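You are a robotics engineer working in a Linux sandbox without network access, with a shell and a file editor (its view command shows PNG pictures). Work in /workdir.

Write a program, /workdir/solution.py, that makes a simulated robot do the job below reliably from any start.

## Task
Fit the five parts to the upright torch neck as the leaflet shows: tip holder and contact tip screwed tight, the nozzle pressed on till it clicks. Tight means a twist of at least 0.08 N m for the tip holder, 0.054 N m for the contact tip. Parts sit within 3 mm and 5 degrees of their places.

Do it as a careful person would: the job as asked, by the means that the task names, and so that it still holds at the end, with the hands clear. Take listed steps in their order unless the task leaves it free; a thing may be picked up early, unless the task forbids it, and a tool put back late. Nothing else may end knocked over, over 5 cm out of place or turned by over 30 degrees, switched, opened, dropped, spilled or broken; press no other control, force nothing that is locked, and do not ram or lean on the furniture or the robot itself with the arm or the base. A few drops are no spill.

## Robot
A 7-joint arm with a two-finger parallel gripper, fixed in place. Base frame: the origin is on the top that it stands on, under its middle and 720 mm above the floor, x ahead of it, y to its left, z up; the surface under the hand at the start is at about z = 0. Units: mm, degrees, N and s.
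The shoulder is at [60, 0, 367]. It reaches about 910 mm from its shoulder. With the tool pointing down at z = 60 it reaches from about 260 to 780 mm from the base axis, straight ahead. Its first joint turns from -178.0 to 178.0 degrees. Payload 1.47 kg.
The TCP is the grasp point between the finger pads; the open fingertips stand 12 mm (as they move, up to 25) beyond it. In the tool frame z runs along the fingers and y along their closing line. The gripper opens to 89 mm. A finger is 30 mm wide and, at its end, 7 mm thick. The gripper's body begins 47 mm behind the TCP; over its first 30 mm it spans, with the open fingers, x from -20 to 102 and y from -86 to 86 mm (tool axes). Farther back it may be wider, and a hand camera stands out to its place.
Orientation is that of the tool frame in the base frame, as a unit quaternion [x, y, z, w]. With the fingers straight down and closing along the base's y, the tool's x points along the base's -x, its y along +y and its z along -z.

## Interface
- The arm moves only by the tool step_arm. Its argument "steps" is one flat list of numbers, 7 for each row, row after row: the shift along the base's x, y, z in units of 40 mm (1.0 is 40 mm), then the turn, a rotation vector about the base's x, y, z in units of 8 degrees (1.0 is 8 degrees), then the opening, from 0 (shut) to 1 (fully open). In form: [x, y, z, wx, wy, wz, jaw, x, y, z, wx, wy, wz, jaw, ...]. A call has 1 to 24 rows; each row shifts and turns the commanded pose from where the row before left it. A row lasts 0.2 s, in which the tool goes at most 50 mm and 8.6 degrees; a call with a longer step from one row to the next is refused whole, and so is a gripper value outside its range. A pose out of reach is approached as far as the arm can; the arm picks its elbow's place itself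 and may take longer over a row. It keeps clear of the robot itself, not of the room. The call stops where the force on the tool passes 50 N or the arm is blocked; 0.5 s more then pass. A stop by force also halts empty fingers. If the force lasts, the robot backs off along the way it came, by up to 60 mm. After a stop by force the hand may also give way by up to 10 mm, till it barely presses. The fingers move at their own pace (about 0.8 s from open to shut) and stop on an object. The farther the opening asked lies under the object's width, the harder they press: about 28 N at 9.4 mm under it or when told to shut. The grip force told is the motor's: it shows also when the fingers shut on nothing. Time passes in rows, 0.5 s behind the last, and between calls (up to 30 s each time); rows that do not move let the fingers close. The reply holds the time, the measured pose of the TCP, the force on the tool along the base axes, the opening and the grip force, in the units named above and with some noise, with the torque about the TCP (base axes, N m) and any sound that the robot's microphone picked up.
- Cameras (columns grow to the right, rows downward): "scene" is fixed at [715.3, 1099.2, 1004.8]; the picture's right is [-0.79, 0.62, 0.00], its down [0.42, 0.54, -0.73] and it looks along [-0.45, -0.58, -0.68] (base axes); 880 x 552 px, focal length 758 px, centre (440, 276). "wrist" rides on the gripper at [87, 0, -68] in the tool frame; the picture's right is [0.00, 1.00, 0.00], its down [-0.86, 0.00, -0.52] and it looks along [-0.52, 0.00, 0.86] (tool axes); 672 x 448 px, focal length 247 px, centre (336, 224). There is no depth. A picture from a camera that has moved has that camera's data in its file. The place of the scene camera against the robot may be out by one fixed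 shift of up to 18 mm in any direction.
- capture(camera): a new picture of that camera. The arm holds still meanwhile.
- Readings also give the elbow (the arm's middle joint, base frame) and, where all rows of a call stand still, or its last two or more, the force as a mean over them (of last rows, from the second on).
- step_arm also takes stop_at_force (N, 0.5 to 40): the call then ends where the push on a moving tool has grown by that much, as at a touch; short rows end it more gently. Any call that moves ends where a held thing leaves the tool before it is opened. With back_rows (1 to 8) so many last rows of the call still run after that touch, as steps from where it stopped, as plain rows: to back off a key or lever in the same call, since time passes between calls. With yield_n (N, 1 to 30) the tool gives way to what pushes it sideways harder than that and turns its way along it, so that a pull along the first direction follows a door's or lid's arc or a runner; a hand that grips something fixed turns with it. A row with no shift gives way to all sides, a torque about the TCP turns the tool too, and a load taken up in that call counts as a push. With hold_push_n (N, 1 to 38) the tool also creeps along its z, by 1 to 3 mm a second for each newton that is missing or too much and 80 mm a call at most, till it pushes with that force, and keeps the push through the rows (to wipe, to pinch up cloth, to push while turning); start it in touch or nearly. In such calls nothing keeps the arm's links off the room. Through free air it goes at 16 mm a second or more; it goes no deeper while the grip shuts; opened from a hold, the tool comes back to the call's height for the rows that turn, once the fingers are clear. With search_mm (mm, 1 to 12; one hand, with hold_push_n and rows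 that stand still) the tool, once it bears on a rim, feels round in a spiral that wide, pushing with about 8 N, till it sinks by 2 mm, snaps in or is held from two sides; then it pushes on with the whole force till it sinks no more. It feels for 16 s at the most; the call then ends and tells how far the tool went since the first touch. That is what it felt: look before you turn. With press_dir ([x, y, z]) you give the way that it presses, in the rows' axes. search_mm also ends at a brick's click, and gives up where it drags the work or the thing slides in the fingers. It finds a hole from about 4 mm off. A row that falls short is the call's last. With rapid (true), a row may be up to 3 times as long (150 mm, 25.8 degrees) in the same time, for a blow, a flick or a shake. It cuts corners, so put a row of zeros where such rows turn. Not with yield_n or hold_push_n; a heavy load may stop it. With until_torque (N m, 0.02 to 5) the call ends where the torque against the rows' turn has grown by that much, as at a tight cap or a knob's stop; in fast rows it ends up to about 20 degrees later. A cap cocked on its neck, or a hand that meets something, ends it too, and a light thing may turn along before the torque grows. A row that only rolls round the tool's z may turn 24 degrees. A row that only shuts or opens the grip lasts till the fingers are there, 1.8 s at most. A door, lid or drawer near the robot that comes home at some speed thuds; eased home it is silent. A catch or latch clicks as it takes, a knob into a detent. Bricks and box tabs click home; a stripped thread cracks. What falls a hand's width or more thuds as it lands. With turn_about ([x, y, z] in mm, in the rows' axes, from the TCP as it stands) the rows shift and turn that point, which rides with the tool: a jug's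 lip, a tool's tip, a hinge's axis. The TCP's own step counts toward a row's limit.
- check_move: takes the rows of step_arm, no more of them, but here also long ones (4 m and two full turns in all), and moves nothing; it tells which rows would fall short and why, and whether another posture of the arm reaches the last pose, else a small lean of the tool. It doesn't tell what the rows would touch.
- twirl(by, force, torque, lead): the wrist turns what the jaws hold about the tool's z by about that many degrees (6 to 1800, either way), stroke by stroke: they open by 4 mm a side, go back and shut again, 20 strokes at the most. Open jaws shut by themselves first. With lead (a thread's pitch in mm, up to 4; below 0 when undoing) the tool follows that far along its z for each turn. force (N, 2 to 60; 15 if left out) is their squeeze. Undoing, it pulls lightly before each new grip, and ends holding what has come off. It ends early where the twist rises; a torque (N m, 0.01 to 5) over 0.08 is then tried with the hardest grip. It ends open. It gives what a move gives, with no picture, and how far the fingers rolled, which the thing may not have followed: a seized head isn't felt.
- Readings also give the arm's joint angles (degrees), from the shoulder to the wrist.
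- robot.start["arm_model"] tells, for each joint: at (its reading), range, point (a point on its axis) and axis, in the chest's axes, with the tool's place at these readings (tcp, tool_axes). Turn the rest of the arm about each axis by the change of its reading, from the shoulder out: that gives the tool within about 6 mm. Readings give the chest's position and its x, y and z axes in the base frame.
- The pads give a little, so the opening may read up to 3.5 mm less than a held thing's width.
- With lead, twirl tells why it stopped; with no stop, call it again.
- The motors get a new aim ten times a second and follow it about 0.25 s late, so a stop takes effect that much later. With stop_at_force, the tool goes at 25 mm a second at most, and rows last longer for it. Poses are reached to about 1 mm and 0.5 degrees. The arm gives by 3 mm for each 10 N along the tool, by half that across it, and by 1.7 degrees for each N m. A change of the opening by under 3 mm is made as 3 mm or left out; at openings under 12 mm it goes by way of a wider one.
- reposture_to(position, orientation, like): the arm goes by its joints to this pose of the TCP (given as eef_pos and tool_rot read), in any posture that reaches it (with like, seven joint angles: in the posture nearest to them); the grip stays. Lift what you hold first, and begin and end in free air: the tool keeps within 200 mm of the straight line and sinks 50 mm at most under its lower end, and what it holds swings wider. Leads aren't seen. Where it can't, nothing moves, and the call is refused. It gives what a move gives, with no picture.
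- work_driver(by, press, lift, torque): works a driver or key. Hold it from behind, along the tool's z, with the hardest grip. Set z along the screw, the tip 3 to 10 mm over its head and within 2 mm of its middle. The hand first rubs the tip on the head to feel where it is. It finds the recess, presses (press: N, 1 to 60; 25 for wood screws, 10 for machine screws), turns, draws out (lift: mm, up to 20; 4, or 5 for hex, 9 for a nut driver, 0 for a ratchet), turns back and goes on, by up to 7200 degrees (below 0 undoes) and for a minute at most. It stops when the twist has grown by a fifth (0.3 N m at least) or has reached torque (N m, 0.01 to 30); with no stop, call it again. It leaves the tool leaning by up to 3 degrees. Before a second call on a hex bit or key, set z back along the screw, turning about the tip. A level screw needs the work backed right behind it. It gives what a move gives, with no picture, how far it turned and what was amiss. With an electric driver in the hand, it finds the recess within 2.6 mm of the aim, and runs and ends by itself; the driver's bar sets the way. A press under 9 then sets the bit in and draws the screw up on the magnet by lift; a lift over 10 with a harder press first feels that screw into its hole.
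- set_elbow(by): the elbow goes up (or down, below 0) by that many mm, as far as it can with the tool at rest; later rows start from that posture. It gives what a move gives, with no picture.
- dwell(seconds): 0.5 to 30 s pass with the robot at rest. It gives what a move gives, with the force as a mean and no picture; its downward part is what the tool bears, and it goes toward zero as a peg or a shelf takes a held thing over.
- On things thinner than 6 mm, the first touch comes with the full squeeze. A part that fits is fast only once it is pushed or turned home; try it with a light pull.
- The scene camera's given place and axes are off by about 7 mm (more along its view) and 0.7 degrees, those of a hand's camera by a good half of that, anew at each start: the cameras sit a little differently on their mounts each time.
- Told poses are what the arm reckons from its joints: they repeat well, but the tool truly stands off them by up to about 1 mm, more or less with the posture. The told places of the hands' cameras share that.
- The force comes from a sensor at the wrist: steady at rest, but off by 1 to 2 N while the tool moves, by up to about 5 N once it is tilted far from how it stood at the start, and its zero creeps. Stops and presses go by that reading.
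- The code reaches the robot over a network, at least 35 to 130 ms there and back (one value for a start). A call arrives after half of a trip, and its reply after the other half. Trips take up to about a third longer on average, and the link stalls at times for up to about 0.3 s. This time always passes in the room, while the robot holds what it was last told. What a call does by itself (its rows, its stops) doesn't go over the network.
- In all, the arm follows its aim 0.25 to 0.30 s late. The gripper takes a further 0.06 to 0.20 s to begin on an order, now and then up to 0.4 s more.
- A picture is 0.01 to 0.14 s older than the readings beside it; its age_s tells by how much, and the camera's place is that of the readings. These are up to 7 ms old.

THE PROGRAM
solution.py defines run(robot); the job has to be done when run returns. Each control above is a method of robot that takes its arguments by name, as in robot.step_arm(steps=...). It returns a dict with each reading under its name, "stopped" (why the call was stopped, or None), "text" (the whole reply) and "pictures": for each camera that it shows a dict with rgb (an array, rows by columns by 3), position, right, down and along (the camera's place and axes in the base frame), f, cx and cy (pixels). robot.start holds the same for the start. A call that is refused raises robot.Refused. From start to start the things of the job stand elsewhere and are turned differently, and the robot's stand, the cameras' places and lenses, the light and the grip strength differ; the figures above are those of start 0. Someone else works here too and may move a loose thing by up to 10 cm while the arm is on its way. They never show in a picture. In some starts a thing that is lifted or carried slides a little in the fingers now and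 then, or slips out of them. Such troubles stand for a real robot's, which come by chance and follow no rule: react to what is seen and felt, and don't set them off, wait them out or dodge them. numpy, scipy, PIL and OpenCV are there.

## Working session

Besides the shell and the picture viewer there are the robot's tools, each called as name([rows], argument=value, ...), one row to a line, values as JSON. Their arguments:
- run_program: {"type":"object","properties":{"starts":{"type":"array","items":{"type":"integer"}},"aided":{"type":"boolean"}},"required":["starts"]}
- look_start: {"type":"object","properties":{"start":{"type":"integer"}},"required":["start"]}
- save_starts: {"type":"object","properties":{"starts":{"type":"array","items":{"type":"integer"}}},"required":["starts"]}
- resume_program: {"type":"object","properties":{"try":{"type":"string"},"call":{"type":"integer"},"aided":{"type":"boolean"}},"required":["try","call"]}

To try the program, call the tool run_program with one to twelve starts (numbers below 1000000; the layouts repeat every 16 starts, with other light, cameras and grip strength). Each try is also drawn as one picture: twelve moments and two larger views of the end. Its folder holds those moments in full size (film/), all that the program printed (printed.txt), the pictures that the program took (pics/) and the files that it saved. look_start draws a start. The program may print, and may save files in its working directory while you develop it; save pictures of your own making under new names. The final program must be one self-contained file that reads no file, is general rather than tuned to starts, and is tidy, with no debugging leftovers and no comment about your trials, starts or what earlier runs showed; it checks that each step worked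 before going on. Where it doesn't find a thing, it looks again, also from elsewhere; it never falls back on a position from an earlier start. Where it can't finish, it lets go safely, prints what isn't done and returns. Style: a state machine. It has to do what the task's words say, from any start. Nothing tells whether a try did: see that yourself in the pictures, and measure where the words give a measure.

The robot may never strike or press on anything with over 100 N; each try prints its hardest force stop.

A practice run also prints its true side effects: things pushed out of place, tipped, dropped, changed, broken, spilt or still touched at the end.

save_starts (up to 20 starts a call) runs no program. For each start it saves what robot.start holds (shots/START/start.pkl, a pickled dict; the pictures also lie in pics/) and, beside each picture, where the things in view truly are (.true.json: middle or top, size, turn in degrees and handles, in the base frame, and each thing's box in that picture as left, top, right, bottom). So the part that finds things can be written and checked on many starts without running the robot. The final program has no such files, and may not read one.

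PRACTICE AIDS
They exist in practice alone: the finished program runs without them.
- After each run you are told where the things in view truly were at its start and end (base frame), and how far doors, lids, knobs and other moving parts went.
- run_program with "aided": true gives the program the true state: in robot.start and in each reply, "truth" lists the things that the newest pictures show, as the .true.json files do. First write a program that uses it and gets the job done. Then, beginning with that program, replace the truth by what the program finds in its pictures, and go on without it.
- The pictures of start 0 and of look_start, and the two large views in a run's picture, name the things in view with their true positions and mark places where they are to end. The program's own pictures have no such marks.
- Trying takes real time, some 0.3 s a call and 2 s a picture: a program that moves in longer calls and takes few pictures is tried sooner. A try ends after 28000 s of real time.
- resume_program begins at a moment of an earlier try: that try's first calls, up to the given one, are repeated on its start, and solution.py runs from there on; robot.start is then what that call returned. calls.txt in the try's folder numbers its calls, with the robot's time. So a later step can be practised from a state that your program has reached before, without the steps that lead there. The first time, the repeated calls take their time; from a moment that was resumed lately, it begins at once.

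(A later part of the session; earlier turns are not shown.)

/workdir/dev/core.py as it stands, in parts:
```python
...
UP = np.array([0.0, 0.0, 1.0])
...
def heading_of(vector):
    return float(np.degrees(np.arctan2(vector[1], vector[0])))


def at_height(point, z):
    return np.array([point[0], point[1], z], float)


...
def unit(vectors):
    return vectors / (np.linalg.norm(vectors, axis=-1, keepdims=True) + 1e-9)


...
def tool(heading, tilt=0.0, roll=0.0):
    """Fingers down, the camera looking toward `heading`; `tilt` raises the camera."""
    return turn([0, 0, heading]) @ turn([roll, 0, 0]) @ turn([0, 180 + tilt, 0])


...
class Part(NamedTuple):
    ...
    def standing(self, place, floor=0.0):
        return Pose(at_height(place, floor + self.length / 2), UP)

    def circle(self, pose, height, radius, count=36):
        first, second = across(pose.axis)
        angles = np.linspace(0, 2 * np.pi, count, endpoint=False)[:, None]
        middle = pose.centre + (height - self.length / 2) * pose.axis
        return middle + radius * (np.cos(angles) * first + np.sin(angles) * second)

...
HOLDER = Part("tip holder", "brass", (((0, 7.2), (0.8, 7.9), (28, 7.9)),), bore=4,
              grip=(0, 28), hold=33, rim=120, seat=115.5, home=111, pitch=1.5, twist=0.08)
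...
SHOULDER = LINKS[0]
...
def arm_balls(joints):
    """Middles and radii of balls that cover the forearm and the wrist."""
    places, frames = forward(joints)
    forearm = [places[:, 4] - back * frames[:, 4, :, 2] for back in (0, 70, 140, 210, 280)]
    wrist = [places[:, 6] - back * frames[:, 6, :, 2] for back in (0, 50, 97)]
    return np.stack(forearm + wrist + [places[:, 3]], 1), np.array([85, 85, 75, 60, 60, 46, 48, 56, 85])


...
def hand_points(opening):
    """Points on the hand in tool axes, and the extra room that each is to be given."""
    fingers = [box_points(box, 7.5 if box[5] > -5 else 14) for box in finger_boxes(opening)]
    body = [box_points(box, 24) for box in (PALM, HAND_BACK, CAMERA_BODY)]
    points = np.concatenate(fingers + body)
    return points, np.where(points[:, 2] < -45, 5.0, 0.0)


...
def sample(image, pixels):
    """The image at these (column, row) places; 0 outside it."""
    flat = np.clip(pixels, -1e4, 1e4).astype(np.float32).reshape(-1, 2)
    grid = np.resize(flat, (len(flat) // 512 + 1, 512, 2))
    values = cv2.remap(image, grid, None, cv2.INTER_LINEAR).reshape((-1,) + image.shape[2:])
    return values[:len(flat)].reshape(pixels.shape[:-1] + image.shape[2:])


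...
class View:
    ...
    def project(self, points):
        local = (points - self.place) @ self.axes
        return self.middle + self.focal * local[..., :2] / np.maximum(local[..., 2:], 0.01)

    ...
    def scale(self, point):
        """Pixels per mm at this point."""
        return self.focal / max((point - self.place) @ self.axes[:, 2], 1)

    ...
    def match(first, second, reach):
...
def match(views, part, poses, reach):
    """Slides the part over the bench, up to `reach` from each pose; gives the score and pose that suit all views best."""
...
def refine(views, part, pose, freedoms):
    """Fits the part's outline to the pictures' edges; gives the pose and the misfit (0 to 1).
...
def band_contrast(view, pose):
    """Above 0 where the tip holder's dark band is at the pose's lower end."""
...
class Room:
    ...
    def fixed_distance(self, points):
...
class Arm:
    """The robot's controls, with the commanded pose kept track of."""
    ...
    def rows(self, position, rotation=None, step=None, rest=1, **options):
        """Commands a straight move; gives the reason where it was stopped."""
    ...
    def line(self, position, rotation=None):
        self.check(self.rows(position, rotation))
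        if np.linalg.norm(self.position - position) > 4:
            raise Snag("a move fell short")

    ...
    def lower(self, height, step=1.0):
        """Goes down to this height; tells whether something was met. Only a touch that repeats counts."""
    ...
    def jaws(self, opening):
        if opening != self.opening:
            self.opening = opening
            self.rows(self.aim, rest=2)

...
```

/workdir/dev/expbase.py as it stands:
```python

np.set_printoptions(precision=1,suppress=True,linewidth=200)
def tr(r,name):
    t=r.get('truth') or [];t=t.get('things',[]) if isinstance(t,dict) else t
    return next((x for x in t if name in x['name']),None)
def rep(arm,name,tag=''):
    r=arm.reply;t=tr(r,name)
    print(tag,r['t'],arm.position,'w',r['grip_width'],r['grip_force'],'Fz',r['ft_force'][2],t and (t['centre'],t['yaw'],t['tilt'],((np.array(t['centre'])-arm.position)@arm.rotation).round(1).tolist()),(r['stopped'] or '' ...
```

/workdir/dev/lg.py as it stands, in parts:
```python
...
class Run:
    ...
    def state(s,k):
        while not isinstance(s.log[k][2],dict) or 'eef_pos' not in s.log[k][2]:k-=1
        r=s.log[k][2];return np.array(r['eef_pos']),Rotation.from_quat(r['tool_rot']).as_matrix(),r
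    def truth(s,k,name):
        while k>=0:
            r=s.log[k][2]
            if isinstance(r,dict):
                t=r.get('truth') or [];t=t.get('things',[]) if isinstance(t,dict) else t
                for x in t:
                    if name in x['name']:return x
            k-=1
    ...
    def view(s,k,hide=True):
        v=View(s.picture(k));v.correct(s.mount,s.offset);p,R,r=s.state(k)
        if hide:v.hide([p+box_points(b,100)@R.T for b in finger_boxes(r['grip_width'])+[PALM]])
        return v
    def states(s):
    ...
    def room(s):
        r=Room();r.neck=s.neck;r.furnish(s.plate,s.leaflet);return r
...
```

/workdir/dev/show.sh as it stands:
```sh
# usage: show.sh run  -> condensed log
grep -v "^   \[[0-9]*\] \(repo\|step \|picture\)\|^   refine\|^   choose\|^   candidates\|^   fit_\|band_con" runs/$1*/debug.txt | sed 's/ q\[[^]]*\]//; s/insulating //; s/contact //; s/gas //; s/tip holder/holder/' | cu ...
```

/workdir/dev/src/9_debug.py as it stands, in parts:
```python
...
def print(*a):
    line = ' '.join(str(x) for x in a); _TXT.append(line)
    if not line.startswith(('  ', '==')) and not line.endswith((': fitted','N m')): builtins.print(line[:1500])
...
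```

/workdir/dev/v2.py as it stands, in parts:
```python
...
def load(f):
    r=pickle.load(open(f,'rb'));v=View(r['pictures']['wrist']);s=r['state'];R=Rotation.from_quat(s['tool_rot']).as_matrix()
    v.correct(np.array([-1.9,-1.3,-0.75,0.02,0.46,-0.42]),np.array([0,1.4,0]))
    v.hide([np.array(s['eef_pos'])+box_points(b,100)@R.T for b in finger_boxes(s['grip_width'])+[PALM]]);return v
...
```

```bash
cd /workdir/dev; cat > tt.py <<'E'
import pickle,sys,glob
L=pickle.load(open(glob.glob('/workdir/runs/'+sys.argv[1])[0]+'/log.pkl','rb'))
for k in range(int(sys.argv[3]),int(sys.argv[4])+1,int(sys.argv[5]) if len(sys.argv)>5 else 1):
    n,a,r=L[k]
    if not isinstance(r,dict) or n=='capture':continue
    t=r.get('truth') or [];t=t.get('things',[]) if isinstance(t,dict) else t
    print(k,n[:4],r['eef_pos'],r['ft_force'],r['grip_width'],[(x['centre'],x['yaw'],x['tilt']) for nm in sys.argv[2].split(',') for x in t if nm in x['name']],(r['stopped'] or '')[15:45])
E
python tt.py 031_start4 nozzle,diffuser,ring 774 808 | sed 's/\.0,/,/g; s/\.0\]/]/g; s/, /,/g'
```

```text
774 step [483.5,202.8,173.5] [-0.4,-0.4,0.3] 27.3 [([484,203,167],160,0),([483,202,121],4,0),([483,203,91],131,0)] 6: the force on the tool chang
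775 step [483.5,202.7,173.5] [-0.7,-0.7,0.8] 27.3 [([484,203,167],160,0),([483,202,121],4,0),([483,203,91],131,0)] 5: the force on the tool chang
776 step [482.1,201.1,161.9] [-0.2,-0.6,0.9] 27.3 [([483,202,156],160,1),([483,203,121],10,2),([483,203,91],131,0)] 3: it sank and bears again,or
777 step [482.2,201.2,161.8] [-0.3,-0.7,0.7] 27.3 [([483,202,156],160,1),([483,203,121],10,3),([483,203,91],131,0)] 4: the force on the tool chang
778 step [481.4,201.7,150.7] [-0.2,-0.7,1.2] 27.3 [([481,202,145],160,5),([483,203,121],10,3),([483,203,91],131,0)] 3: it sank and bears again,or
779 step [481.6,201.7,150.6] [-0.1,-0.6,0.8] 27.3 [([481,202,145],160,5),([483,203,122],11,3),([483,203,91],131,0)] 4: the force on the tool chang
780 step [481.6,201.8,150.6] [-0.4,-0.5,0.1] 43.7 [([485,205,143],160,4),([483,204,121],10,0),([483,203,91],131,0)] 
781 step [481.1,202.1,215.2] [-0.6,-0.5,0.1] 43.7 [([485,205,143],160,4),([483,204,121],10,0),([483,203,91],131,0)] 
782 step [483.5,203,215] [-0.4,-0.6,0.2] 43.7 [([485,205,143],160,4),([483,204,121],10,0),([483,203,91],131,0)] 
783 step [483.4,202.9,214.9] [-0.6,-0.5,0.5] 0.0 [([485,205,143],160,4),([483,204,121],10,0),([483,203,91],131,0)] 
784 step [483.1,202.8,204.1] [-0.6,-0.6,0.9] 0.0 [([485,205,143],160,5),([484,204,121],10,0),([483,203,91],131,0)] 17: the force on the tool chan
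785 step [483.3,202.9,204.1] [-0.5,-0.6,0.9] 0.0 [([485,205,143],160,5),([484,204,121],10,0),([483,203,91],131,0)] 4: the force on the tool chang
786 step [483.5,203,204] [-1.5,-1.1,4.1] 0.0 [([485,205,143],159,5),([484,204,121],10,0),([483,203,91],131,0)] 
787 step [483.4,203.2,203.8] [-1.7,-1.7,8.7] 0.0 [([485,205,143],160,5),([484,204,121],10,0),([483,203,91],131,0)] 
788 step [483.7,203.5,203.9] [-4.3,-2,12.9] 0.0 [([485,205,142],160,6),([484,204,121],10,0),([483,203,91],131,0)] 
789 step [483.5,203.5,203.8] [-3.4,-2.2,14] 0.0 [([485,205,142],160,5),([484,204,121],10,0),([483,203,91],131,0)] 
790 step [483.6,203.6,203.7] [-4,-2.6,15.9] 0.0 [([485,205,142],160,6),([484,204,121],10,0),([483,203,91],131,0)] 
791 step [483.6,203.3,203.5] [-3.9,-1.8,17.4] 0.0 [([485,205,142],160,5),([484,204,121],10,0),([483,203,91],131,0)] 
792 step [483.4,203.2,203.4] [-3.5,-1.3,18.1] 0.0 [([485,205,142],160,5),([484,204,121],10,0),([483,203,91],131,0)] 
793 step [483.4,202.8,202.9] [-4,-1.5,19.5] 0.0 [([485,205,142],160,5),([484,204,121],10,0),([483,203,91],131,0)] 
794 step [483.4,202.8,202.6] [-4.9,-2,21.6] 0.0 [([485,205,141],160,5),([484,204,121],10,0),([483,203,91],131,0)] 
795 step [483.5,202.8,202.4] [-5.8,-2.3,23.7] 0.0 [([485,205,141],160,5),([484,204,121],10,0),([483,203,91],131,0)] 
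796 step [483.5,202.9,202.3] [-6.6,-3,25.8] 0.0 [([485,205,141],160,5),([484,204,121],10,0),([483,203,91],131,0)] 
797 step [483.5,203.3,201.3] [-6.3,-3.6,26.1] 0.0 [([485,205,140],160,6),([484,204,121],10,0),([483,203,91],131,0)] 
798 step [483.1,202.7,200.9] [-7.1,-4.3,27.9] 0.0 [([485,205,140],160,5),([484,204,121],10,0),([483,203,91],131,0)] 
799 step [483.2,202.7,200.7] [-8.9,-4,30] 0.0 [([485,205,140],160,5),([484,204,121],10,0),([483,203,91],131,0)] 
800 step [483.1,202.8,200.6] [-8.9,-5.2,31.8] 0.0 [([485,205,139],160,5),([484,204,121],10,0),([483,203,91],131,0)] 
801 step [483.1,202.8,200.4] [-9.8,-5.7,33.8] 0.0 [([485,205,139],160,5),([484,204,121],10,0),([483,203,91],131,0)] 
802 step [483,202.9,200.4] [-10.8,-6.1,35.8] 0.0 [([485,205,139],160,5),([484,204,121],10,0),([483,203,91],131,0)] 
803 step [483,202.9,200.3] [-11.8,-6.6,37.9] 0.0 [([485,205,139],160,5),([484,204,121],10,0),([483,203,91],131,0)] 
804 step [483,202.9,200.2] [-12.7,-7.1,39.8] 0.0 [([485,205,139],160,5),([484,204,121],10,0),([483,203,91],131,0)] 
805 step [483.1,202.9,200] [-14.7,-8,43.9] 0.0 [([485,205,139],160,5),([484,204,121],10,0),([483,203,91],131,0)] 
806 step [483.1,202.9,199.9] [-15.6,-8.3,45.9] 0.0 [([485,205,139],160,5),([484,204,121],10,0),([483,203,91],131,0)] 
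807 step [483.1,203,200] [-1.2,-0.8,1.6] 0.0 [([484,205,138],160,3),([483,204,121],10,0),([483,203,91],131,0)] 3: the force on the tool passe
808 step [483.1,203,200.9] [-0.5,-0.5,0.2] 0.0 [([484,205,138],160,3),([483,204,121],10,0),([483,203,91],131,0)] 
```

```bash
cd /workdir/dev; cat > expn.py <<'E'
def run(robot):
    arm=Arm(robot);arm.opening=0.0;toward=round(heading_of(SHOULDER-NECKXY));neck=NECKXY
    def show(tag=''):
        r=arm.reply;t=tr(r,'nozzle');print(f"{tag}{(arm.position-neck).round(1).tolist()} F{np.round(r['ft_force']).astype(int).tolist()} T{t['centre']}{t['tilt']}".replace(', ',',').replace('.0,',',').replace('.0]',']'),[l for l in r['text'].split('\n') if 'heard' in l] or '',(r['stopped'] or '')[18:50])
    show()
    arm.rows(at_height(neck,arm.aim[2]),tool(toward),rest=2);arm.lower(140,0.8);show('A')
    for h in HEADS:
        arm.jaws(38);show('open');arm.line(at_height(neck,DEPTH),tool(toward+h));zero=np.array(arm.reply['ft_force']);arm.jaws(0.0);show('B')
    def push(limit,step):
        for k in range(40):
            f=np.array(arm.reply['ft_force'])-zero
            if f[2]>limit:break
            s=arm.rows(arm.aim+0.1*f*[1,1,0]+0.5*(neck-arm.position)*[1,1,0]-step*UP,rest=2);show()
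            if s or 'snap' in arm.reply['text'] or arm.position[2]<120:break
    if VARIANT=='G': push(46,2)
    else:
        push(9,1.5);arm.rows(arm.position);arm.jaws(44);show('rel');arm.line(at_height(neck,215));arm.jaws(0.0);arm.lower(190,0.8);show('top');push(46,1.5)
    arm.rows(arm.position+1*UP);arm.jaws(44);show()
E
(cat core.py expbase.py; echo "NECKXY=np.array([483.1,202.9,0]);VARIANT='T';HEADS=(90,);DEPTH=147"; cat expn.py) > ../solution.py
```

```text
(no output)
```

resume_program(try="031_start4", call=779, aided=true)

```text
start 4: the program ran to its end; ended at 1426 s after 29 calls; force stops 0; side effects: none; picture: runs/033_start4/film.png
truly, at the start (base frame, mm): insulating ring middle [526.0, 98.0, 6.0], turned -125.0 degrees; gas diffuser middle [386.0, 174.0, 10.0], turned 36.0 degrees; tip holder middle [406.0, 269.0, 8.0], turned -115.0 degrees; contact tip middle [394.0, 15.0, 6.0], turned -156.0 degrees; gas nozzle middle [636.0, 323.0, 14.0], turned -7.0 degrees; leaflet middle [687.0, -56.0, 133.0], turned -148.0 degrees
truly, at the end (base frame, mm): insulating ring middle [483.0, 203.0, 91.0], turned 131.0 degrees; contact tip middle [483.0, 203.0, 149.0], turned -105.0 degrees; gas nozzle middle [483.0, 204.0, 133.0], turned 161.0 degrees; leaflet middle [687.0, -56.0, 133.0], turned -148.0 degrees
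[-1.5,-1.3,150.6] F[0,-1,1] T[481,202,145]5  the force on the tool changed by
A[-0.9,-0.3,150.8] F[-1,0,0] T[482,203,145]3  the force on the tool changed by
open[-0.2,0.5,150.9] F[0,0,0] T[480,203,143]5  
B[0.6,0.2,147.1] F[-3,-2,1] T[483,204,143]2  
[0.6,0.1,147.1] F[-2,-2,3] T[483,204,143]2  
[0.6,0.1,147] F[-3,-2,5] T[483,204,143]2  
[0.6,0.1,146.8] F[-3,-2,8] T[483,204,142]2  
[0.6,0.1,146.7] F[-4,-2,10] T[483,204,142]2  
rel[2.1,0.2,147.5] F[0,-1,0] T[483,204,142]2  
top[1.9,0.1,203] F[-1,-1,1] T[484,204,142]2  the force on the tool changed by
[0.7,0.1,202.9] F[0,-1,3] T[483,205,142]2  
[0.8,-0.3,202.3] F[0,-1,5] T[483,204,141]2  
[0,-0.1,200.3] F[0,-1,5] T[483,204,139]2  
[0.8,0,200] F[0,-1,6] T[483,204,139]2  
[1.3,0.3,199.5] F[0,-1,9] T[483,205,139]2  
[1.4,-0.1,199.4] F[0,-1,10] T[484,204,139]2  
[1.3,0.1,199.2] F[0,-2,12] T[483,204,138]2  
[1,-0.2,198.9] F[0,-2,14] T[483,204,138]2  
[0.4,0.2,198.4] F[0,-2,15] T[483,204,138]2  
[0.9,0,198] F[0,-2,16] T[483,204,138]2  
[1.7,0.4,197.6] F[0,-2,19] T[484,205,137]3  
[0.3,-0.9,194.1] F[0,-3,16] T[483,204,133]1 ['heard: snap'] 
[-0.4,-0.7,194.8] F[0,0,0] T[483,204,133]1
```

```bash
cd /workdir/dev; (cat core.py expbase.py; echo "NECKXY=np.array([483.1,202.9,0]);VARIANT='G';HEADS=(90,);DEPTH=133"; cat expn.py) > ../solution.py
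```

```text
(no output)
```

resume_program(try="031_start4", call=779, aided=true)

```text
start 4: the program ran to its end; ended at 1406 s after 16 calls; force stops 0; side effects: none; picture: runs/034_start4/film.png
truly, at the start (base frame, mm): insulating ring middle [526.0, 98.0, 6.0], turned -125.0 degrees; gas diffuser middle [386.0, 174.0, 10.0], turned 36.0 degrees; tip holder middle [406.0, 269.0, 8.0], turned -115.0 degrees; contact tip middle [394.0, 15.0, 6.0], turned -156.0 degrees; gas nozzle middle [636.0, 323.0, 14.0], turned -7.0 degrees; leaflet middle [687.0, -56.0, 133.0], turned -148.0 degrees
truly, at the end (base frame, mm): insulating ring middle [483.0, 203.0, 91.0], turned 131.0 degrees; gas nozzle middle [483.0, 204.0, 133.0], turned 162.0 degrees; leaflet middle [687.0, -56.0, 133.0], turned -148.0 degrees
[-1.5,-1.3,150.6] F[0,-1,1] T[481,202,145]5  the force on the tool changed by
A[-0.9,-0.3,150.8] F[-1,0,0] T[482,203,145]3  the force on the tool changed by
open[-0.2,0.5,150.9] F[0,0,0] T[480,203,143]5  
B[0.7,-0.8,132.9] F[-3,-2,1] T[482,204,142]2  
[0.6,-0.7,132.4] F[-3,-4,5] T[482,204,142]2  
[0.8,-0.5,131.5] F[-4,-4,6] T[482,204,141]2  
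[0.6,-0.7,129.6] F[-2,-3,5] T[482,204,139]2  
[0.5,-0.7,129.3] F[-3,-4,9] T[482,204,139]2  
[0.5,-0.7,129.1] F[-3,-4,11] T[482,204,139]2  
[0.4,-0.9,128.3] F[-4,-6,15] T[482,204,138]2  
[0.4,-0.9,127.8] F[-5,-6,17] T[482,204,137]2  
[0.5,-0.6,127.3] F[-4,-5,19] T[482,204,137]2  
[0.3,-0.8,123.8] F[-2,-6,16] T[482,204,133]2 ['heard: snap'] 
[2,-0.8,124.8] F[0,0,0] T[483,204,133]1
```

```bash
cd /workdir; sh dev/show.sh 031_start3 175 | sed 's/ M[-0-9.]*//' | awk '/== search holder/{f=1} f' | grep -v "identify\|twir.*shut, and" | head -84
```

```text
== search holder held None truth ([438.0, 20.0, 8.0], 90)
== inspect holder held None truth ([438.0, 20.0, 8.0], 90)
== take holder held None truth ([438.0, 20.0, 8.0], 90)
   [120] stepG t167.5 [435.4,12.2,36.3] F[0.4,0.3,0.4] w33.9    
   [121] stepG t170.6 [435.5,11.3,28.2] F[0.1,0.5,0.6] w33.9   TOUCH 
   [122] stepG t171.7 [435.5,11.3,28.2] F[0.1,0.5,0.7] w33.9   TOUCH 
== roll_over holder held P([-2.45  0.   23.2 ] az0.0 el-18.1) truth ([438.0, 20.0, 53.0], 90)
holder: it slipped out of the fingers
== recover holder held P([-2.45  0.   23.2 ] az0.0 el-18.1) truth ([412.0, 90.0, 8.0], 90)
== search holder held None truth ([412.0, 90.0, 8.0], 90)
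== inspect holder held None truth ([412.0, 90.0, 8.0], 90)
== take holder held None truth ([412.0, 90.0, 8.0], 90)
   [156] stepG t219.9 [404.7,86.1,36.3] F[0.3,0.6,0.1] w33.9    
   [157] stepG t223.1 [404.3,86.2,28.3] F[0.2,0.7,0.7] w34.5   TOUCH 
   [158] stepG t224.3 [404.2,86.2,28.3] F[0.2,0.6,0.7] w34.5   TOUCH 
== roll_over holder held P([-2.61 -0.   23.2 ] az-0.0 el-17.8) truth ([401.0, 90.0, 17.0], 137)
holder: it slipped out of the fingers
== recover holder held P([-2.61 -0.   23.2 ] az-0.0 el-17.8) truth ([401.0, 90.0, 17.0], 137)
== search holder held None truth ([401.0, 90.0, 17.0], 137)
== inspect holder held None truth ([401.0, 90.0, 17.0], 137)
== take holder held None truth ([401.0, 90.0, 17.0], 137)
   [192] stepG t269.8 [401.1,90.2,33.9] F[0.5,0.2,0.1] w31.3    
   [193] stepG t272.2 [401.4,89.6,26.7] F[0.3,0.4,0.0] w31.3    
== move_aside holder held P([-12.29  -0.    12.61] az180.0 el-89.9) truth ([390.0, 83.0, 64.0], 180)
   [198] stepG t282.8 [477.8,53.4,33.6] F[0.3,0.3,-0.1] w15.7    
   [199] stepG t286.5 [477.6,53.8,26.6] F[0.5,0.2,0.2] w15.7   TOUCH 
   [200] stepG t287.7 [477.6,53.8,26.6] F[0.4,0.2,0.2] w15.7   TOUCH 
== inspect holder held None truth ([467.0, 47.0, 14.0], 180)
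== take holder held None truth ([467.0, 47.0, 14.0], 180)
   [215] stepG t308.1 [467.3,47.0,39.4] F[0.5,0.4,-0.1] w33.9    
   [216] stepG t310.5 [467.0,47.0,32.5] F[0.6,0.3,0.2] w33.9    
== carry_to_torch holder held P([-0.08 -0.   18.5 ] az0.0 el-89.9) truth ([467.0, 48.0, 59.0], 180)
== slip_on holder held P([-0.08 -0.   18.5 ] az0.0 el-89.9) truth ([483.0, 203.0, 147.0], 180)
   measure_slide P([482.97 203.33 147.87] az-29.0 el89.7) 0.0s
   [228] stepG t328.6 [482.9,203.6,154.1] F[0.5,0.4,-0.3] w15.7    
   [229] stepG t330.4 [483.3,203.6,152.4] F[0.7,0.4,0.4] w15.7   TOUCH 
   [230] stepG t331.8 [483.3,203.6,152.4] F[0.7,0.3,0.4] w15.7   TOUCH 
   [232] stepG t340.4 [483.2,202.7,152.1] F[1.0,0.2,0.4] w15.7   TOUCH 
== screw holder held P([-0.08 -0.   18.13] az0.0 el-89.9) truth ([483.0, 203.0, 134.0], 179)
   [233] twir t348.5 [483.3,202.4,151.1] F[0.6,0.4,0.0] w24.9  {'by': 150, 'force': 20, 'torque': 0.12400000000000001, 'lead': 1.5}  ['fingers rolled: 150.0', 'strokes:
   [235] twir t367.3 [481.9,203.6,146.5] F[0.6,0.2,0.1] w0.0  {'by': 1440, 'force': 20, 'torque': 0.12400000000000001, 'lead': 1.5}  ['fingers rolled: 50.0', 'strokes: 
   [255] twir t385.0 [481.5,203.4,146.0] F[0.6,0.4,-0.1] w0.0  {'by': 1440, 'force': 20, 'torque': 0.12400000000000001, 'lead': 1.5}  ['fingers rolled: 0.0', 'strokes: 
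   [275] twir t402.5 [481.6,203.2,145.7] F[0.7,0.2,0.0] w0.0  {'by': 1440, 'force': 20, 'torque': 0.12400000000000001, 'lead': 1.5}  ['fingers rolled: 0.0', 'strokes: 0
   [295] twir t420.4 [481.8,203.5,146.1] F[0.6,0.3,-0.1] w0.0  {'by': 1440, 'force': 20, 'torque': 0.12400000000000001, 'lead': 1.5}  ['fingers rolled: 0.0', 'strokes: 
holder: it did not come tight (-0.007 N m)
== recover holder held None truth ([229.0, 171.0, 14.0], 180)
== retake holder held None truth ([229.0, 171.0, 14.0], 180)
   [324] stepG t453.4 [482.5,203.3,148.3] F[0.7,0.1,0.1] w40.0    
== search holder held None truth ([229.0, 171.0, 14.0], 180)
== inspect holder held None truth ([229.0, 171.0, 14.0], 180)
== take holder held None truth ([229.0, 171.0, 14.0], 180)
   [354] stepG t498.2 [229.2,170.3,39.9] F[0.6,0.2,0.0] w33.9    
   [355] stepG t500.6 [229.3,170.4,32.7] F[0.4,0.1,0.2] w33.9    
== carry_to_torch holder held P([ 0.02 -0.   18.6 ] az0.0 el-89.9) truth ([229.0, 170.0, 59.0], 180)
== slip_on holder held P([ 0.02 -0.   18.6 ] az0.0 el-89.9) truth ([483.0, 203.0, 148.0], 180)
   measure_slide P([482.96 203.18 147.18] az110.7 el89.9) 0.0s
   [369] stepG t524.0 [483.3,203.3,156.1] F[0.7,0.3,-0.2] w15.9    
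   [370] stepG t526.0 [482.9,203.1,152.6] F[0.6,0.3,0.5] w15.9   TOUCH 
   [371] stepG t527.4 [482.9,203.1,152.6] F[0.7,0.4,0.4] w15.9   TOUCH 
   [373] stepG t534.5 [481.7,202.8,152.6] F[0.5,0.3,0.3] w15.9   TOUCH 
== screw holder held P([ 0.02 -0.   18.82] az0.0 el-89.9) truth ([482.0, 203.0, 134.0], 179)
   [374] twir t542.5 [482.0,202.8,152.3] F[0.4,0.3,-0.1] w24.9  {'by': 150, 'force': 20, 'torque': 0.12400000000000001, 'lead': 1.5}  ['fingers rolled: 150.0', 'strokes: 
   [376] twir t561.2 [483.8,202.8,145.3] F[0.6,0.1,0.2] w0.0  {'by': 1440, 'force': 20, 'torque': 0.12400000000000001, 'lead': 1.5}  ['fingers rolled: 50.0', 'strokes: 
   [396] twir t578.9 [483.7,202.8,144.5] F[0.5,0.2,0.0] w0.0  {'by': 1440, 'force': 20, 'torque': 0.12400000000000001, 'lead': 1.5}  ['fingers rolled: 0.0', 'strokes: 0
   [416] twir t596.4 [483.9,202.9,144.5] F[0.5,0.0,0.2] w0.0  {'by': 1440, 'force': 20, 'torque': 0.12400000000000001, 'lead': 1.5}  ['fingers rolled: 0.0', 'strokes: 0
   [436] twir t614.1 [484.0,202.9,144.5] F[0.5,0.1,0.1] w0.0  {'by': 1440, 'force': 20, 'torque': 0.12400000000000001, 'lead': 1.5}  ['fingers rolled: 0.0', 'strokes: 0
holder: it did not come tight (0.000 N m)
== recover holder held None truth ([716.0, 296.0, 8.0], 90)
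== retake holder held None truth ([716.0, 296.0, 8.0], 90)
   [466] stepG t648.2 [482.6,203.4,148.9] F[0.6,0.3,0.3] w40.0    
== search holder held None truth ([716.0, 296.0, 8.0], 90)
== inspect holder held None truth ([716.0, 296.0, 8.0], 90)
== take holder held None truth ([716.0, 296.0, 8.0], 90)
   [495] stepG t689.7 [709.8,289.8,35.6] F[0.6,0.5,0.2] w33.9    
   [496] stepG t692.7 [710.2,290.2,28.6] F[1.1,0.6,3.1] w33.9    
== roll_over holder held P([-1.46 -0.   22.82] az-0.0 el-18.3) truth ([715.0, 296.0, 50.0], 90)
holder: it slipped out of the fingers
== recover holder held P([-1.46 -0.   22.82] az-0.0 el-18.3) truth ([651.0, 315.0, 8.0], 90)
== search holder held None truth ([651.0, 315.0, 8.0], 90)
== inspect holder held None truth ([651.0, 315.0, 8.0], 90)
== take holder held None truth ([651.0, 315.0, 8.0], 90)
   [530] stepG t742.7 [647.6,323.9,35.7] F[0.7,0.1,0.0] w33.6    
   [531] stepG t745.9 [648.1,323.8,28.3] F[0.8,0.2,0.8] w33.6   TOUCH 
   [532] stepG t746.9 [648.2,323.8,28.3] F[0.0,-0.4,2.7] w33.6    
```

```bash
cd /workdir/dev; cat > hb.py <<'E'
from lg import *
import re
rows=[];crops=[]
for d in sorted(glob.glob('/workdir/runs/02[02]_*')+glob.glob('/workdir/runs/031_*')+glob.glob('/workdir/runs/017_*')):
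    try:R=Run(os.path.basename(d))
    except Exception as e: continue
    for st,part,caps in R.states():
        if st=='inspect' and 'holder' in part:
            for k in caps:
                t=R.truth(k,'holder')
                if t['tilt']<5 or t['tilt']>130:
                    v=R.view(k);c=np.array(t['centre'])
                    sc,p=match([v],HOLDER,[HOLDER.standing(c)],8)
                    if sc<0.5:continue
                    p,mf=refine([v],HOLDER,p,[[5,0,0,0,0,0],[0,5,0,0,0,0]])
                    el=np.degrees(np.arcsin(unit(v.place-p.centre)[2]))
                    rows.append((os.path.basename(d),k,t['tilt'],round(band_contrast(v,p),2),round(el),round(v.scale(p.centre),2)))
                    px=v.project(p.centre).round().astype(int);crop=v.rgb[max(px[1]-32,0):px[1]+32,max(px[0]-20,0):px[0]+20].astype(np.uint8)
                    crop=cv2.resize(crop,(120,192),interpolation=cv2.INTER_CUBIC);cv2.putText(crop,f"{t['tilt']} {rows[-1][3]}",(2,14),0,0.45,(255,255,255),1);crops.append((t['tilt'],crop))
for r in rows:
    if r[2]>100:print(r)
print(sorted(r[3] for r in rows if r[2]<100))
up=[c for t,c in crops if t<100][::3][:10];dn=[c for t,c in crops if t>100][:10]
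pad=lambda l:np.hstack(l+[np.zeros((192,120,3),np.uint8)]*(10-len(l)))
cv2.imwrite('/workdir/pics/hb.png',np.vstack([pad(up),pad(dn)])[...,::-1])
E
python hb.py; grep -n "identify\|== inspect" ../runs/031_start3/debug.txt | sed -n 9,26p | cut -c1-120
```

```text
('031_start3', 182, 137, np.float32(0.44), 74, np.float64(1.8))
('031_start3', 186, 137, np.float32(0.57), 48, np.float64(1.37))
('031_start3', 206, 180, np.float32(0.3), 58, np.float64(1.55))
('031_start3', 209, 180, np.float32(0.31), 58, np.float64(1.55))
('031_start3', 345, 180, np.float32(0.27), 58, np.float64(1.55))
('031_start3', 348, 180, np.float32(0.24), 58, np.float64(1.55))
[np.float32(0.57), np.float32(0.57), np.float32(0.62), np.float32(0.65), np.float32(0.68), np.float32(0.69), np.float32(0.7), np.float32(0.7), np.float32(0.7), np.float32(0.7), np.float32(0.71), np.float32(0.71), np.float32(0.74), np.float32(0.75), np.float32(0.76), np.float32(0.76), np.float32(0.77), np.float32(0.8), np.float32(0.82), np.float32(0.82), np.float32(0.83), np.float32(0.85), np.float32(0.86), np.float32(0.88), np.float32(0.88), np.float32(0.88), np.float32(0.9), np.float32(0.91), np.float32(0.92), np.float32(0.94), np.float32(0.94), np.float32(0.94), np.float32(0.95), np.float32(0.96), np.float32(0.96), np.float32(0.97), np.float32(0.97), np.float32(1.0), np.float32(1.02), np.float32(1.05), np.float32(1.06), np.float32(1.06)]
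199:   identify (0.92 P([438.45  20.19   7.9 ] az-109.2 el0.0) 4.44) 0.1s
241:== inspect tip holder held None truth ([412.0, 90.0, 8.0], 90)
250:   identify (0.91 P([412.56  90.76   7.9 ] az-153.0 el0.0) 4.90) 0.1s
260:   identify (0.90 P([412.61  90.52   7.9 ] az-153.7 el0.0) 4.28) 0.1s
302:== inspect tip holder held None truth ([401.0, 90.0, 17.0], 137)
311:   identify (0.97 P([390.7  83.8  14. ] az0.0 el90.0) 3.02) 0.1s
321:   identify (0.92 P([390.67  83.81  14.  ] az0.0 el90.0) 2.10) 0.1s
345:== inspect tip holder held None truth ([467.0, 47.0, 14.0], 180)
354:   identify (0.92 P([467.09  47.41  14.  ] az0.0 el90.0) 1.98) 0.1s
363:   identify (0.95 P([467.23  47.57  14.  ] az0.0 el90.0) 2.06) 0.1s
521:== inspect tip holder held None truth ([229.0, 171.0, 14.0], 180)
530:   identify (0.95 P([229.05 171.2   14.  ] az0.0 el90.0) 1.96) 0.1s
539:   identify (0.93 P([229.12 171.25  14.  ] az0.0 el90.0) 2.39) 0.1s
700:== inspect tip holder held None truth ([716.0, 296.0, 8.0], 90)
708:   identify (0.91 P([715.69 296.78   7.9 ] az-132.6 el0.0) 4.75) 0.1s
717:   identify (0.92 P([715.55 296.64   7.9 ] az-132.7 el0.0) 4.84) 0.2s
760:== inspect tip holder held None truth ([651.0, 315.0, 8.0], 90)
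768:   identify (0.91 P([651.65 315.22   7.9 ] az111.7 el0.0) 4.73) 0.1s
```

View /workdir/pics/hb.png

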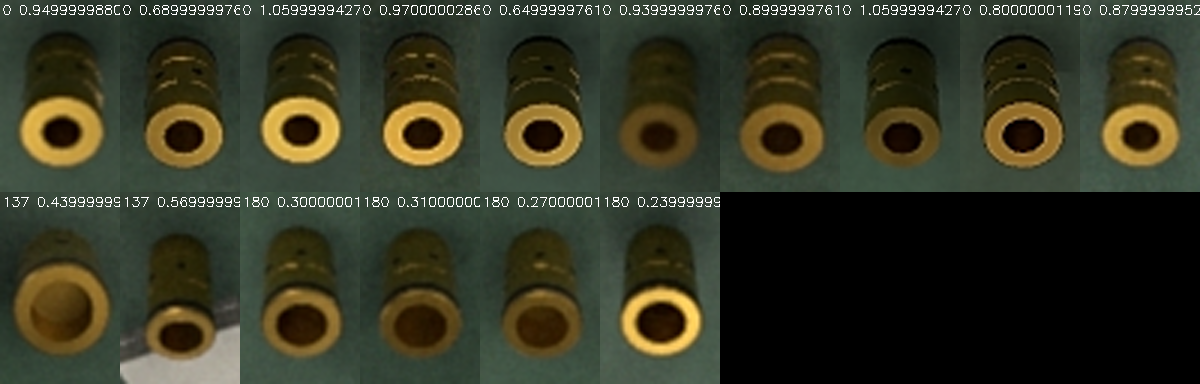

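```bash
cd /workdir/dev; cat > hb2.py <<'E'
from lg import *
np.set_printoptions(precision=2,suppress=True,linewidth=200)
up=[];
for d in sorted(glob.glob('/workdir/runs/02[02]_*')+glob.glob('/workdir/runs/031_*')+glob.glob('/workdir/runs/017_*')):
    try:R=Run(os.path.basename(d))
    except Exception as e: continue
    for st,part,caps in R.states():
        if st in('inspect','take') and 'holder' in part:
            for k in caps:
                t=R.truth(k,'holder')
                if t['tilt']<5 or t['tilt']>130:
                    v=R.view(k);c=np.array(t['centre'])
                    sc,p=match([v],HOLDER,[HOLDER.standing(c)],14)
                    if sc<0.5:continue
                    p,mf=refine([v],HOLDER,p,[[5,0,0,0,0,0],[0,5,0,0,0,0]])
                    radii=np.arange(2,7.6,0.5);prof=np.array([sample(v.rgb,v.project(HOLDER.circle(p,28,r)))[:,:2].mean() for r in radii])
                    prof=(prof-prof[0])/(prof.max()-prof[0]);r=np.interp(0.5,np.maximum.accumulate(prof),radii)
                    if t['tilt']>100:print(os.path.basename(d),k,st,prof,round(r,2))
                    else: up.append(np.r_[prof,r])
up=np.array(up);print(radii);print(up.min(0));print(np.median(up,0));print(up.max(0),len(up))
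E
python hb2.py; cd ..;  sh dev/show.sh 031_start4 165 | sed 's/ M[-0-9.]*//' | awk '/== search holder/{f=1} /== next_part holder/{exit} f' | grep -v "twir.*shut, and\|stepG.*w3[0-9]\|== take\|== search" | sed -n 1,70p
```

```text
031_start3 182 inspect [ 0.   -0.01 -0.01 -0.   -0.02 -0.04  0.18  0.7   0.97  1.    0.97  0.72] 5.31
031_start3 186 inspect [ 0.    0.   -0.    0.    0.06  0.22  0.49  0.76  0.93  1.    1.    0.97] 5.02
031_start3 190 take [ 0.   -0.01 -0.03 -0.04 -0.04  0.09  0.41  0.76  0.96  1.    0.97  0.89] 5.13
031_start3 206 inspect [ 0.   -0.01 -0.02 -0.02 -0.03  0.06  0.38  0.76  0.97  1.    0.97  0.84] 5.16
031_start3 209 inspect [0.   0.01 0.02 0.02 0.01 0.07 0.34 0.74 0.96 1.   1.   1.  ] 5.2
031_start3 213 take [ 0.   -0.01 -0.01 -0.02 -0.04  0.06  0.37  0.76  0.97  1.    0.98  0.89] 5.17
031_start3 345 inspect [ 0.    0.01  0.01  0.01 -0.    0.06  0.33  0.74  0.96  1.    1.    0.97] 5.21
031_start3 348 inspect [ 0.   -0.01 -0.02 -0.01  0.09  0.27  0.53  0.78  0.95  1.    0.92  0.77] 4.95
031_start3 352 take [ 0.   -0.01 -0.03 -0.08 -0.12 -0.08  0.25  0.69  0.95  1.    0.98  0.88] 5.29
[2.  2.5 3.  3.5 4.  4.5 5.  5.5 6.  6.5 7.  7.5]
[ 0.   -0.07 -0.15 -0.17  0.32  0.8   0.94  0.94  0.94  0.95  0.84  0.68  3.56]
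[ 0.   -0.    0.01  0.18  0.57  0.92  1.    0.99  0.99  0.98  0.95  0.77  3.91]
[0.   0.1  0.25 0.47 0.7  1.   1.   1.   1.   1.   1.   0.92 4.14] 67
== inspect holder held None truth ([406.0, 269.0, 8.0], 90)
   identify (0.93 P([406.13 267.9    7.9 ] az64.8 el0.0) 5.01) 0.1s
   identify (0.92 P([406.06 267.99   7.9 ] az64.8 el0.0) 5.49) 0.1s
== roll_over holder held P([-2.11 -0.   23.18] az-0.0 el-18.0) truth ([406.0, 268.0, 53.0], 90)
   [145] stepG t221.2 [503.5,336.1,30.7] F[-0.4,-0.5,0.2] w16.1    
   [146] stepG t223.3 [503.8,335.9,27.6] F[0.0,-0.1,1.0] w16.1   TOUCH 
   [147] stepG t224.7 [503.8,335.9,27.5] F[-0.4,-1.2,2.6] w16.1   TOUCH 
== inspect holder held None truth ([522.0, 327.0, 14.0], 0)
   identify (0.88 P([522.14 327.35  14.  ] az0.0 el90.0) 6.36) 0.1s
   identify (0.90 P([522.26 327.07  14.  ] az0.0 el90.0) 4.70) 0.1s
== carry_to_torch holder held P([ 0.06  0.   18.7 ] az0.0 el-90.0) truth ([523.0, 327.0, 59.0], 0)
holder: it slipped out of the fingers
== recover holder held P([ 0.06  0.   18.7 ] az0.0 el-90.0) truth ([546.0, 253.0, 8.0], 90)
== inspect holder held None truth ([546.0, 253.0, 8.0], 90)
   identify (0.91 P([546.14 252.69   7.9 ] az-40.5 el0.0) 4.81) 0.1s
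   identify (0.92 P([546.18 252.55   7.9 ] az-40.6 el0.0) 5.65) 0.1s
   [195] stepG t296.0 [551.6,259.2,32.8] F[0.0,-0.4,0.3] w44.0    
   [196] stepG t299.0 [552.2,259.7,24.1] F[-0.6,-0.5,1.1] w44.0    
holder: it slipped out of the fingers
== recover holder held P([-10.22  -0.    17.36] az90.0 el0.0) truth ([545.0, 253.0, 8.0], 90)
== inspect holder held None truth ([545.0, 253.0, 8.0], 90)
   identify (0.92 P([545.18 252.46   7.9 ] az-43.0 el0.0) 5.14) 0.1s
   identify (0.93 P([545.28 252.48   7.9 ] az-42.8 el0.0) 4.24) 0.1s
   [227] stepG t343.4 [551.0,258.6,32.6] F[-0.2,-0.4,0.5] w44.0    
   [228] stepG t346.4 [550.9,258.9,24.1] F[-1.0,-0.7,2.4] w44.0    
== move_aside holder held P([-9.46 -0.   17.51] az90.0 el0.0) truth ([545.0, 253.0, 56.0], 90)
   [235] stepG t362.0 [603.7,139.2,31.8] F[0.0,-0.5,-0.2] w27.9    
   [236] stepG t365.8 [604.2,139.4,25.1] F[0.1,-0.4,0.4] w27.9   TOUCH 
   [237] stepG t367.0 [604.2,139.4,25.1] F[0.1,-0.4,0.5] w27.9   TOUCH 
== inspect holder held None truth ([606.0, 133.0, 8.0], 90)
   identify (0.90 P([606.24 132.58   7.9 ] az17.6 el0.0) 6.87) 0.1s
   identify (0.91 P([606.11 132.52   7.9 ] az17.5 el0.0) 5.68) 0.2s
== roll_over holder held P([-1.98 -0.   23.35] az-0.0 el-18.0) truth ([606.0, 133.0, 53.0], 90)
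   [265] stepG t416.7 [503.6,336.5,33.0] F[0.2,-0.2,0.7] w16.1   TOUCH 
   [266] stepG t417.8 [503.6,336.5,33.0] F[-0.3,-0.5,1.1] w16.1   TOUCH 
holder: it did not meet the bench at the bench's height
== recover holder held P([-1.98 -0.   23.35] az-0.0 el-18.0) truth ([522.0, 327.0, 14.0], 0)
== move_aside holder held P([-1.98 -0.   23.35] az-0.0 el-18.0) truth ([522.0, 327.0, 91.0], 0)
holder: it slipped out of the fingers
== recover holder held P([-1.98 -0.   23.35] az-0.0 el-18.0) truth ([578.0, 161.0, 190.0], 14)
== inspect holder held None truth ([578.0, 161.0, 190.0], 14)
   identify (0.96 P([595.16 158.84  14.  ] az0.0 el90.0) 1.37) 0.1s
   identify (0.94 P([595.15 158.79  14.  ] az0.0 el90.0) 1.70) 0.1s
== carry_to_torch holder held P([-0.08  0.   19.  ] az-0.0 el-89.9) truth ([595.0, 159.0, 59.0], 180)
== slip_on holder held P([-0.08  0.   19.  ] az-0.0 el-89.9) truth ([483.0, 203.0, 146.0], 180)
   measure_slide P([483.01 202.94 145.51] az-44.5 el89.8) 0.0s
   [311] stepG t486.4 [483.2,203.1,158.4] F[0.1,-0.5,-0.4] w15.5    
   [312] stepG t488.4 [483.3,203.3,154.6] F[0.1,-0.5,0.3] w15.5   TOUCH 
   [313] stepG t489.6 [483.4,203.3,154.6] F[0.1,-0.5,0.3] w15.5   TOUCH 
   [315] stepG t508.0 [483.6,203.0,154.2] F[0.5,0.1,0.6] w15.5   TOUCH 
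   measure_slide P([483.65 202.97 148.47] az-114.8 el89.5) 0.0s
   [319] stepG t511.6 [483.6,202.8,157.5] F[0.1,-0.5,-0.4] w15.5    
   [320] stepG t513.9 [484.2,202.9,154.2] F[0.2,-0.3,0.6] w15.5   TOUCH 
   [321] stepG t515.2 [484.2,202.9,154.2] F[0.6,0.2,0.4] w15.5   TOUCH 
   [323] stepG t534.0 [486.1,197.5,154.2] F[-0.1,-0.9,0.7] w15.5   TOUCH 
   measure_slide P([486.07 198.28 148.35] az-135.9 el89.6) 0.0s
   [327] stepG t537.5 [483.5,203.4,157.9] F[0.0,-0.6,-0.2] w15.5    
   [328] stepG t539.6 [483.4,203.4,154.1] F[0.1,-0.4,0.2] w15.5   TOUCH 
   [329] stepG t540.8 [483.4,203.4,154.1] F[0.2,-0.4,0.2] w15.5   TOUCH 
   [331] stepG t549.6 [483.9,202.7,153.7] F[0.2,-0.6,0.2] w15.5   TOUCH 
== screw holder held P([-0.08 -0.   20.65] az-0.0 el-89.9) truth ([484.0, 203.0, 134.0], 178)
   [332] twir t557.5 [483.2,203.6,154.0] F[0.0,-0.5,-0.1] w24.8  {'by': 150, 'force': 20, 'torque': 0.12400000000000001, 'lead': 1.5}  ['fingers rolled: 150.0
   [334] twir t561.0 [482.5,202.8,147.5] F[0.2,-0.5,0.0] w0.0  {'by': 1440, 'force': 20, 'torque': 0.12400000000000001, 'lead': 1.5}  ['fingers rolled: 0.0', 
   [354] twir t580.5 [482.4,202.6,147.1] F[0.1,-0.6,0.0] w0.0  {'by': 1440, 'force': 20, 'torque': 0.12400000000000001, 'lead': 1.5}  ['fingers rolled: 0.0', 
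   [374] twir t600.1 [483.0,202.7,147.0] F[0.1,-0.6,0.1] w0.0  {'by': 1440, 'force': 20, 'torque': 0.12400000000000001, 'lead': 1.5}  ['fingers rolled: 0.0', 
   [394] twir t619.9 [483.2,202.5,147.6] F[0.2,-0.7,-0.2] w0.0  {'by': 1440, 'force': 20, 'torque': 0.12400000000000001, 'lead': 1.5}  ['fingers rolled: 0.0',
holder: it did not come tight (0.010 N m)
== recover holder held None truth ([503.0, 395.0, 8.0], 90)
== retake holder held None truth ([503.0, 395.0, 8.0], 90)
   [423] stepG t654.1 [483.2,202.5,148.7] F[0.2,-0.5,-0.1] w40.0    
```

```bash
cd /workdir/dev; cat > moved.py <<'E'
import pickle,sys,glob
for d in sorted(glob.glob('/workdir/runs/'+sys.argv[1])):
    L=pickle.load(open(d+'/log.pkl','rb'));last={}
    for k,(n,a,r) in enumerate(L):
        if not isinstance(r,dict):continue
        t=r.get('truth') or [];t=t.get('things',[]) if isinstance(t,dict) else t
        for x in t:
            if any(w in x['name'] for w in('ring','holder','diffuser','tip','nozzle')):continue
            v=(x['centre'],x['yaw'],x['tilt']);o=last.get(x['name'])
            if o and o[1]!=v:print(d[14:],x['name'],o,'->',k,v)
            last[x['name']]=(k,v)
E
python moved.py '0[23][021]*'
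```

```text
Traceback (most recent call last):
  File "/workdir/dev/moved.py", line 3, in <module>
    L=pickle.load(open(d+'/log.pkl','rb'));last={}
                  ~~~~^^^^^^^^^^^^^^^^^^^
FileNotFoundError: [Errno 2] No such file or directory: '/workdir/runs/021_start6/log.pkl'
```

```bash
cd /workdir/dev; python moved.py '020*'; python moved.py '022*'; python moved.py '031*'
```

```text
031_start2 leaflet (549, ([504.0, -54.0, 133.0], -176.0, 0)) -> 550 ([504.0, -55.0, 133.0], -176.0, 0)
031_start3 leaflet (799, ([680.0, -42.0, 133.0], -139.0, 0)) -> 800 ([682.0, -45.0, 133.0], -140.0, 0)
```

```bash
cd /workdir; grep -B9 -A2 "^   \[800\]" runs/031_start3/debug.txt | grep -v refine | cut -c1-220; grep "fit_leaflet" runs/031_start3/debug.txt; grep -B12 -A2 "^   \[550\]" runs/031_start2/debug.txt | cut -c1-200; cd dev; python - <<'E'
from lg import *
R=Run('031_start3');room=R.room()
for k in (797,798,799,800,801):
    p,Rm,r=R.state(k);q=np.array([r['joint angles']]);m,rad=arm_balls(q)
    pts=p+hand_points(round(r['grip_width']))[0]@Rm.T
    print(k,R.log[k][0],p,q[0].round(),(room.fixed_distance(m)-rad)[0].round(),room.fixed_distance(pts).min().round(),R.truth(k,'nozzle')['centre'])
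E
```

```text
   [793] stepG t1298.0 [650.3,146.3,27.3] F[1.1,0.6,-0.2] M-0.06 w45.5 q[15,49,-1,104,-36,15,-113]    
   [794] step t1299.6 [650.9,146.6,28.7] F[0.1,0.0,2.8] M-0.04 w27.5 q[15,49,-1,104,-36,15,-113]    
   [795] step t1301.4 [650.0,146.1,72.0] F[1.1,0.4,-1.6] M-0.05 w27.5 q[13,42,2,106,-35,19,-115]    
== roll_over gas nozzle held P([ 5.94 -0.   13.53] az0.0 el-18.0) truth ([647.0, 147.0, 57.0], 90)
   choose Reach([651.47 224.68  34.54] z[ 0.73 -0.61 -0.31] o44 q[ 40.  59.  -0.  90. -89.  69. 148.]) 0.7s
   [796] step t1305.1 [638.4,162.9,96.8] F[1.0,0.1,-1.3] M-0.05 w27.5 q[30,40,-12,107,-31,26,-74]    
   [797] step t1307.7 [636.6,175.4,135.1] F[0.9,0.4,-1.6] M-0.09 w27.5 q[50,40,-29,107,-29,30,-31]    
   [798] repo t1309.1 [636.8,175.4,135.2] F[0.9,0.4,-1.8] M-0.09 w27.5 q[24,36,1,104,-54,40,-17] like[24,36,1,104,-54,40,-17]   
   [799] step t1311.7 [642.4,186.9,187.9] F[0.9,0.5,-1.6] M-0.12 w27.5 q[36,33,-8,104,-59,48,31]    
   [800] step t1314.2 [649.3,201.5,248.8] F[0.6,0.1,-0.6] M-0.08 w0.0 q[46,31,-14,102,-66,55,74]    ['heard: thud', 'stopped in row 9: the held thing left the tool; the commanded pose is ']
gas nozzle: it slipped out of the fingers
== recover gas nozzle held P([ 5.94 -0.   13.53] az0.0 el-18.0) truth ([742.0, 193.0, 15.0], 91)
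   fit_leaflet [678.1 -31.6 490.5] 0.6s
   fit_leaflet [671.09 -43.77 491.5 ] 0.6s
   choose Reach([446.34 124.48  42.5 ] z[-0. -0. -1.] o38 q[  18.   18.    0.  142.    0.   20. -106.]) 0.0s
   [543] step t1000.5 [447.8,124.8,150.0] F[0.2,-0.3,-1.0] M-0.01 w22.3 q[20,7,-2,142,2,31,-47]    
   [544] step t1002.5 [447.4,124.8,165.5] F[0.2,-0.6,-1.1] M-0.01 w22.3 q[18,5,0,141,1,34,-79]    
   [545] step t1004.3 [446.2,124.7,177.8] F[-0.2,-0.2,-0.9] M0.0 w22.3 q[16,3,2,141,0,36,-106]    
   [546] step t1006.7 [447.6,125.0,92.0] F[-2.0,-0.6,9.7] M0.0 w22.3 q[16,17,1,142,-2,21,-105]    
   [547] step t1007.7 [447.7,124.9,92.0] F[-1.9,-0.8,9.3] M0.0 w22.3 q[16,17,2,142,-2,21,-105]    
gas nozzle: a move fell short
== recover gas nozzle held P([-0.14  0.    6.5 ] az0.0 el-90.0) truth ([453.0, 117.0, 38.0], 12)
   [548] step t1008.9 [447.7,124.9,92.0] F[-0.2,-0.5,0.6] M0.0 w22.3 q[16,17,2,142,-2,21,-105]    
   [549] step t1010.1 [447.2,124.4,110.3] F[-0.1,-0.4,-1.0] M-0.01 w22.3 q[16,14,2,142,-1,24,-105]    
== move_aside gas nozzle held P([-0.14  0.    6.5 ] az0.0 el-90.0) truth ([452.0, 117.0, 56.0], 12)
   choose Reach([446.29 124.43  42.5 ] z[ 0.  0. -1.] o38 q[  18.   18.   -0.  142.    0.   20. -136.]) 0.0s
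   [550] step t1011.7 [447.0,124.7,93.8] F[0.0,-0.4,0.1] M0.0 w0.0 q[12,17,6,142,-5,21,-124]    ['stopped in row 6: the held thing left the tool; the commanded pose is ']
gas nozzle: it slipped out of the fingers
== recover gas nozzle held P([-0.14  0.    6.5 ] az0.0 el-90.0) truth ([432.0, 79.0, 14.0], 90)
797 step_arm [636.6 175.4 135.1] [ 50.  40. -29. 107. -29.  30. -31.] [141. 195. 245. 227. 209. 117. 148. 176. 104.] 78.0 [643.0, 177.0, 121.0]
798 reposture_to [636.8 175.4 135.2] [ 24.  36.   1. 104. -54.  40. -17.] [152. 206. 250. 231. 210. 118. 149. 178. 104.] 78.0 [643.0, 177.0, 122.0]
799 step_arm [642.4 186.9 187.9] [ 36.  33.  -8. 104. -59.  48.  31.] [183. 234. 248. 229. 210. 148. 178. 204. 105.] 102.0 [654.0, 185.0, 179.0]
800 step_arm [649.3 201.5 248.8] [ 46.  31. -14. 102. -66.  55.  74.] [218. 264. 248. 230. 210. 185. 211. 235. 105.] 161.0 [742.0, 193.0, 15.0]
801 step_arm [649.3 201.3 248.5] [ 46.  31. -14. 102. -66.  55.  74.] [217. 264. 248. 230. 210. 184. 210. 233. 105.] 161.0 [631.0, 249.0, 14.0]
```

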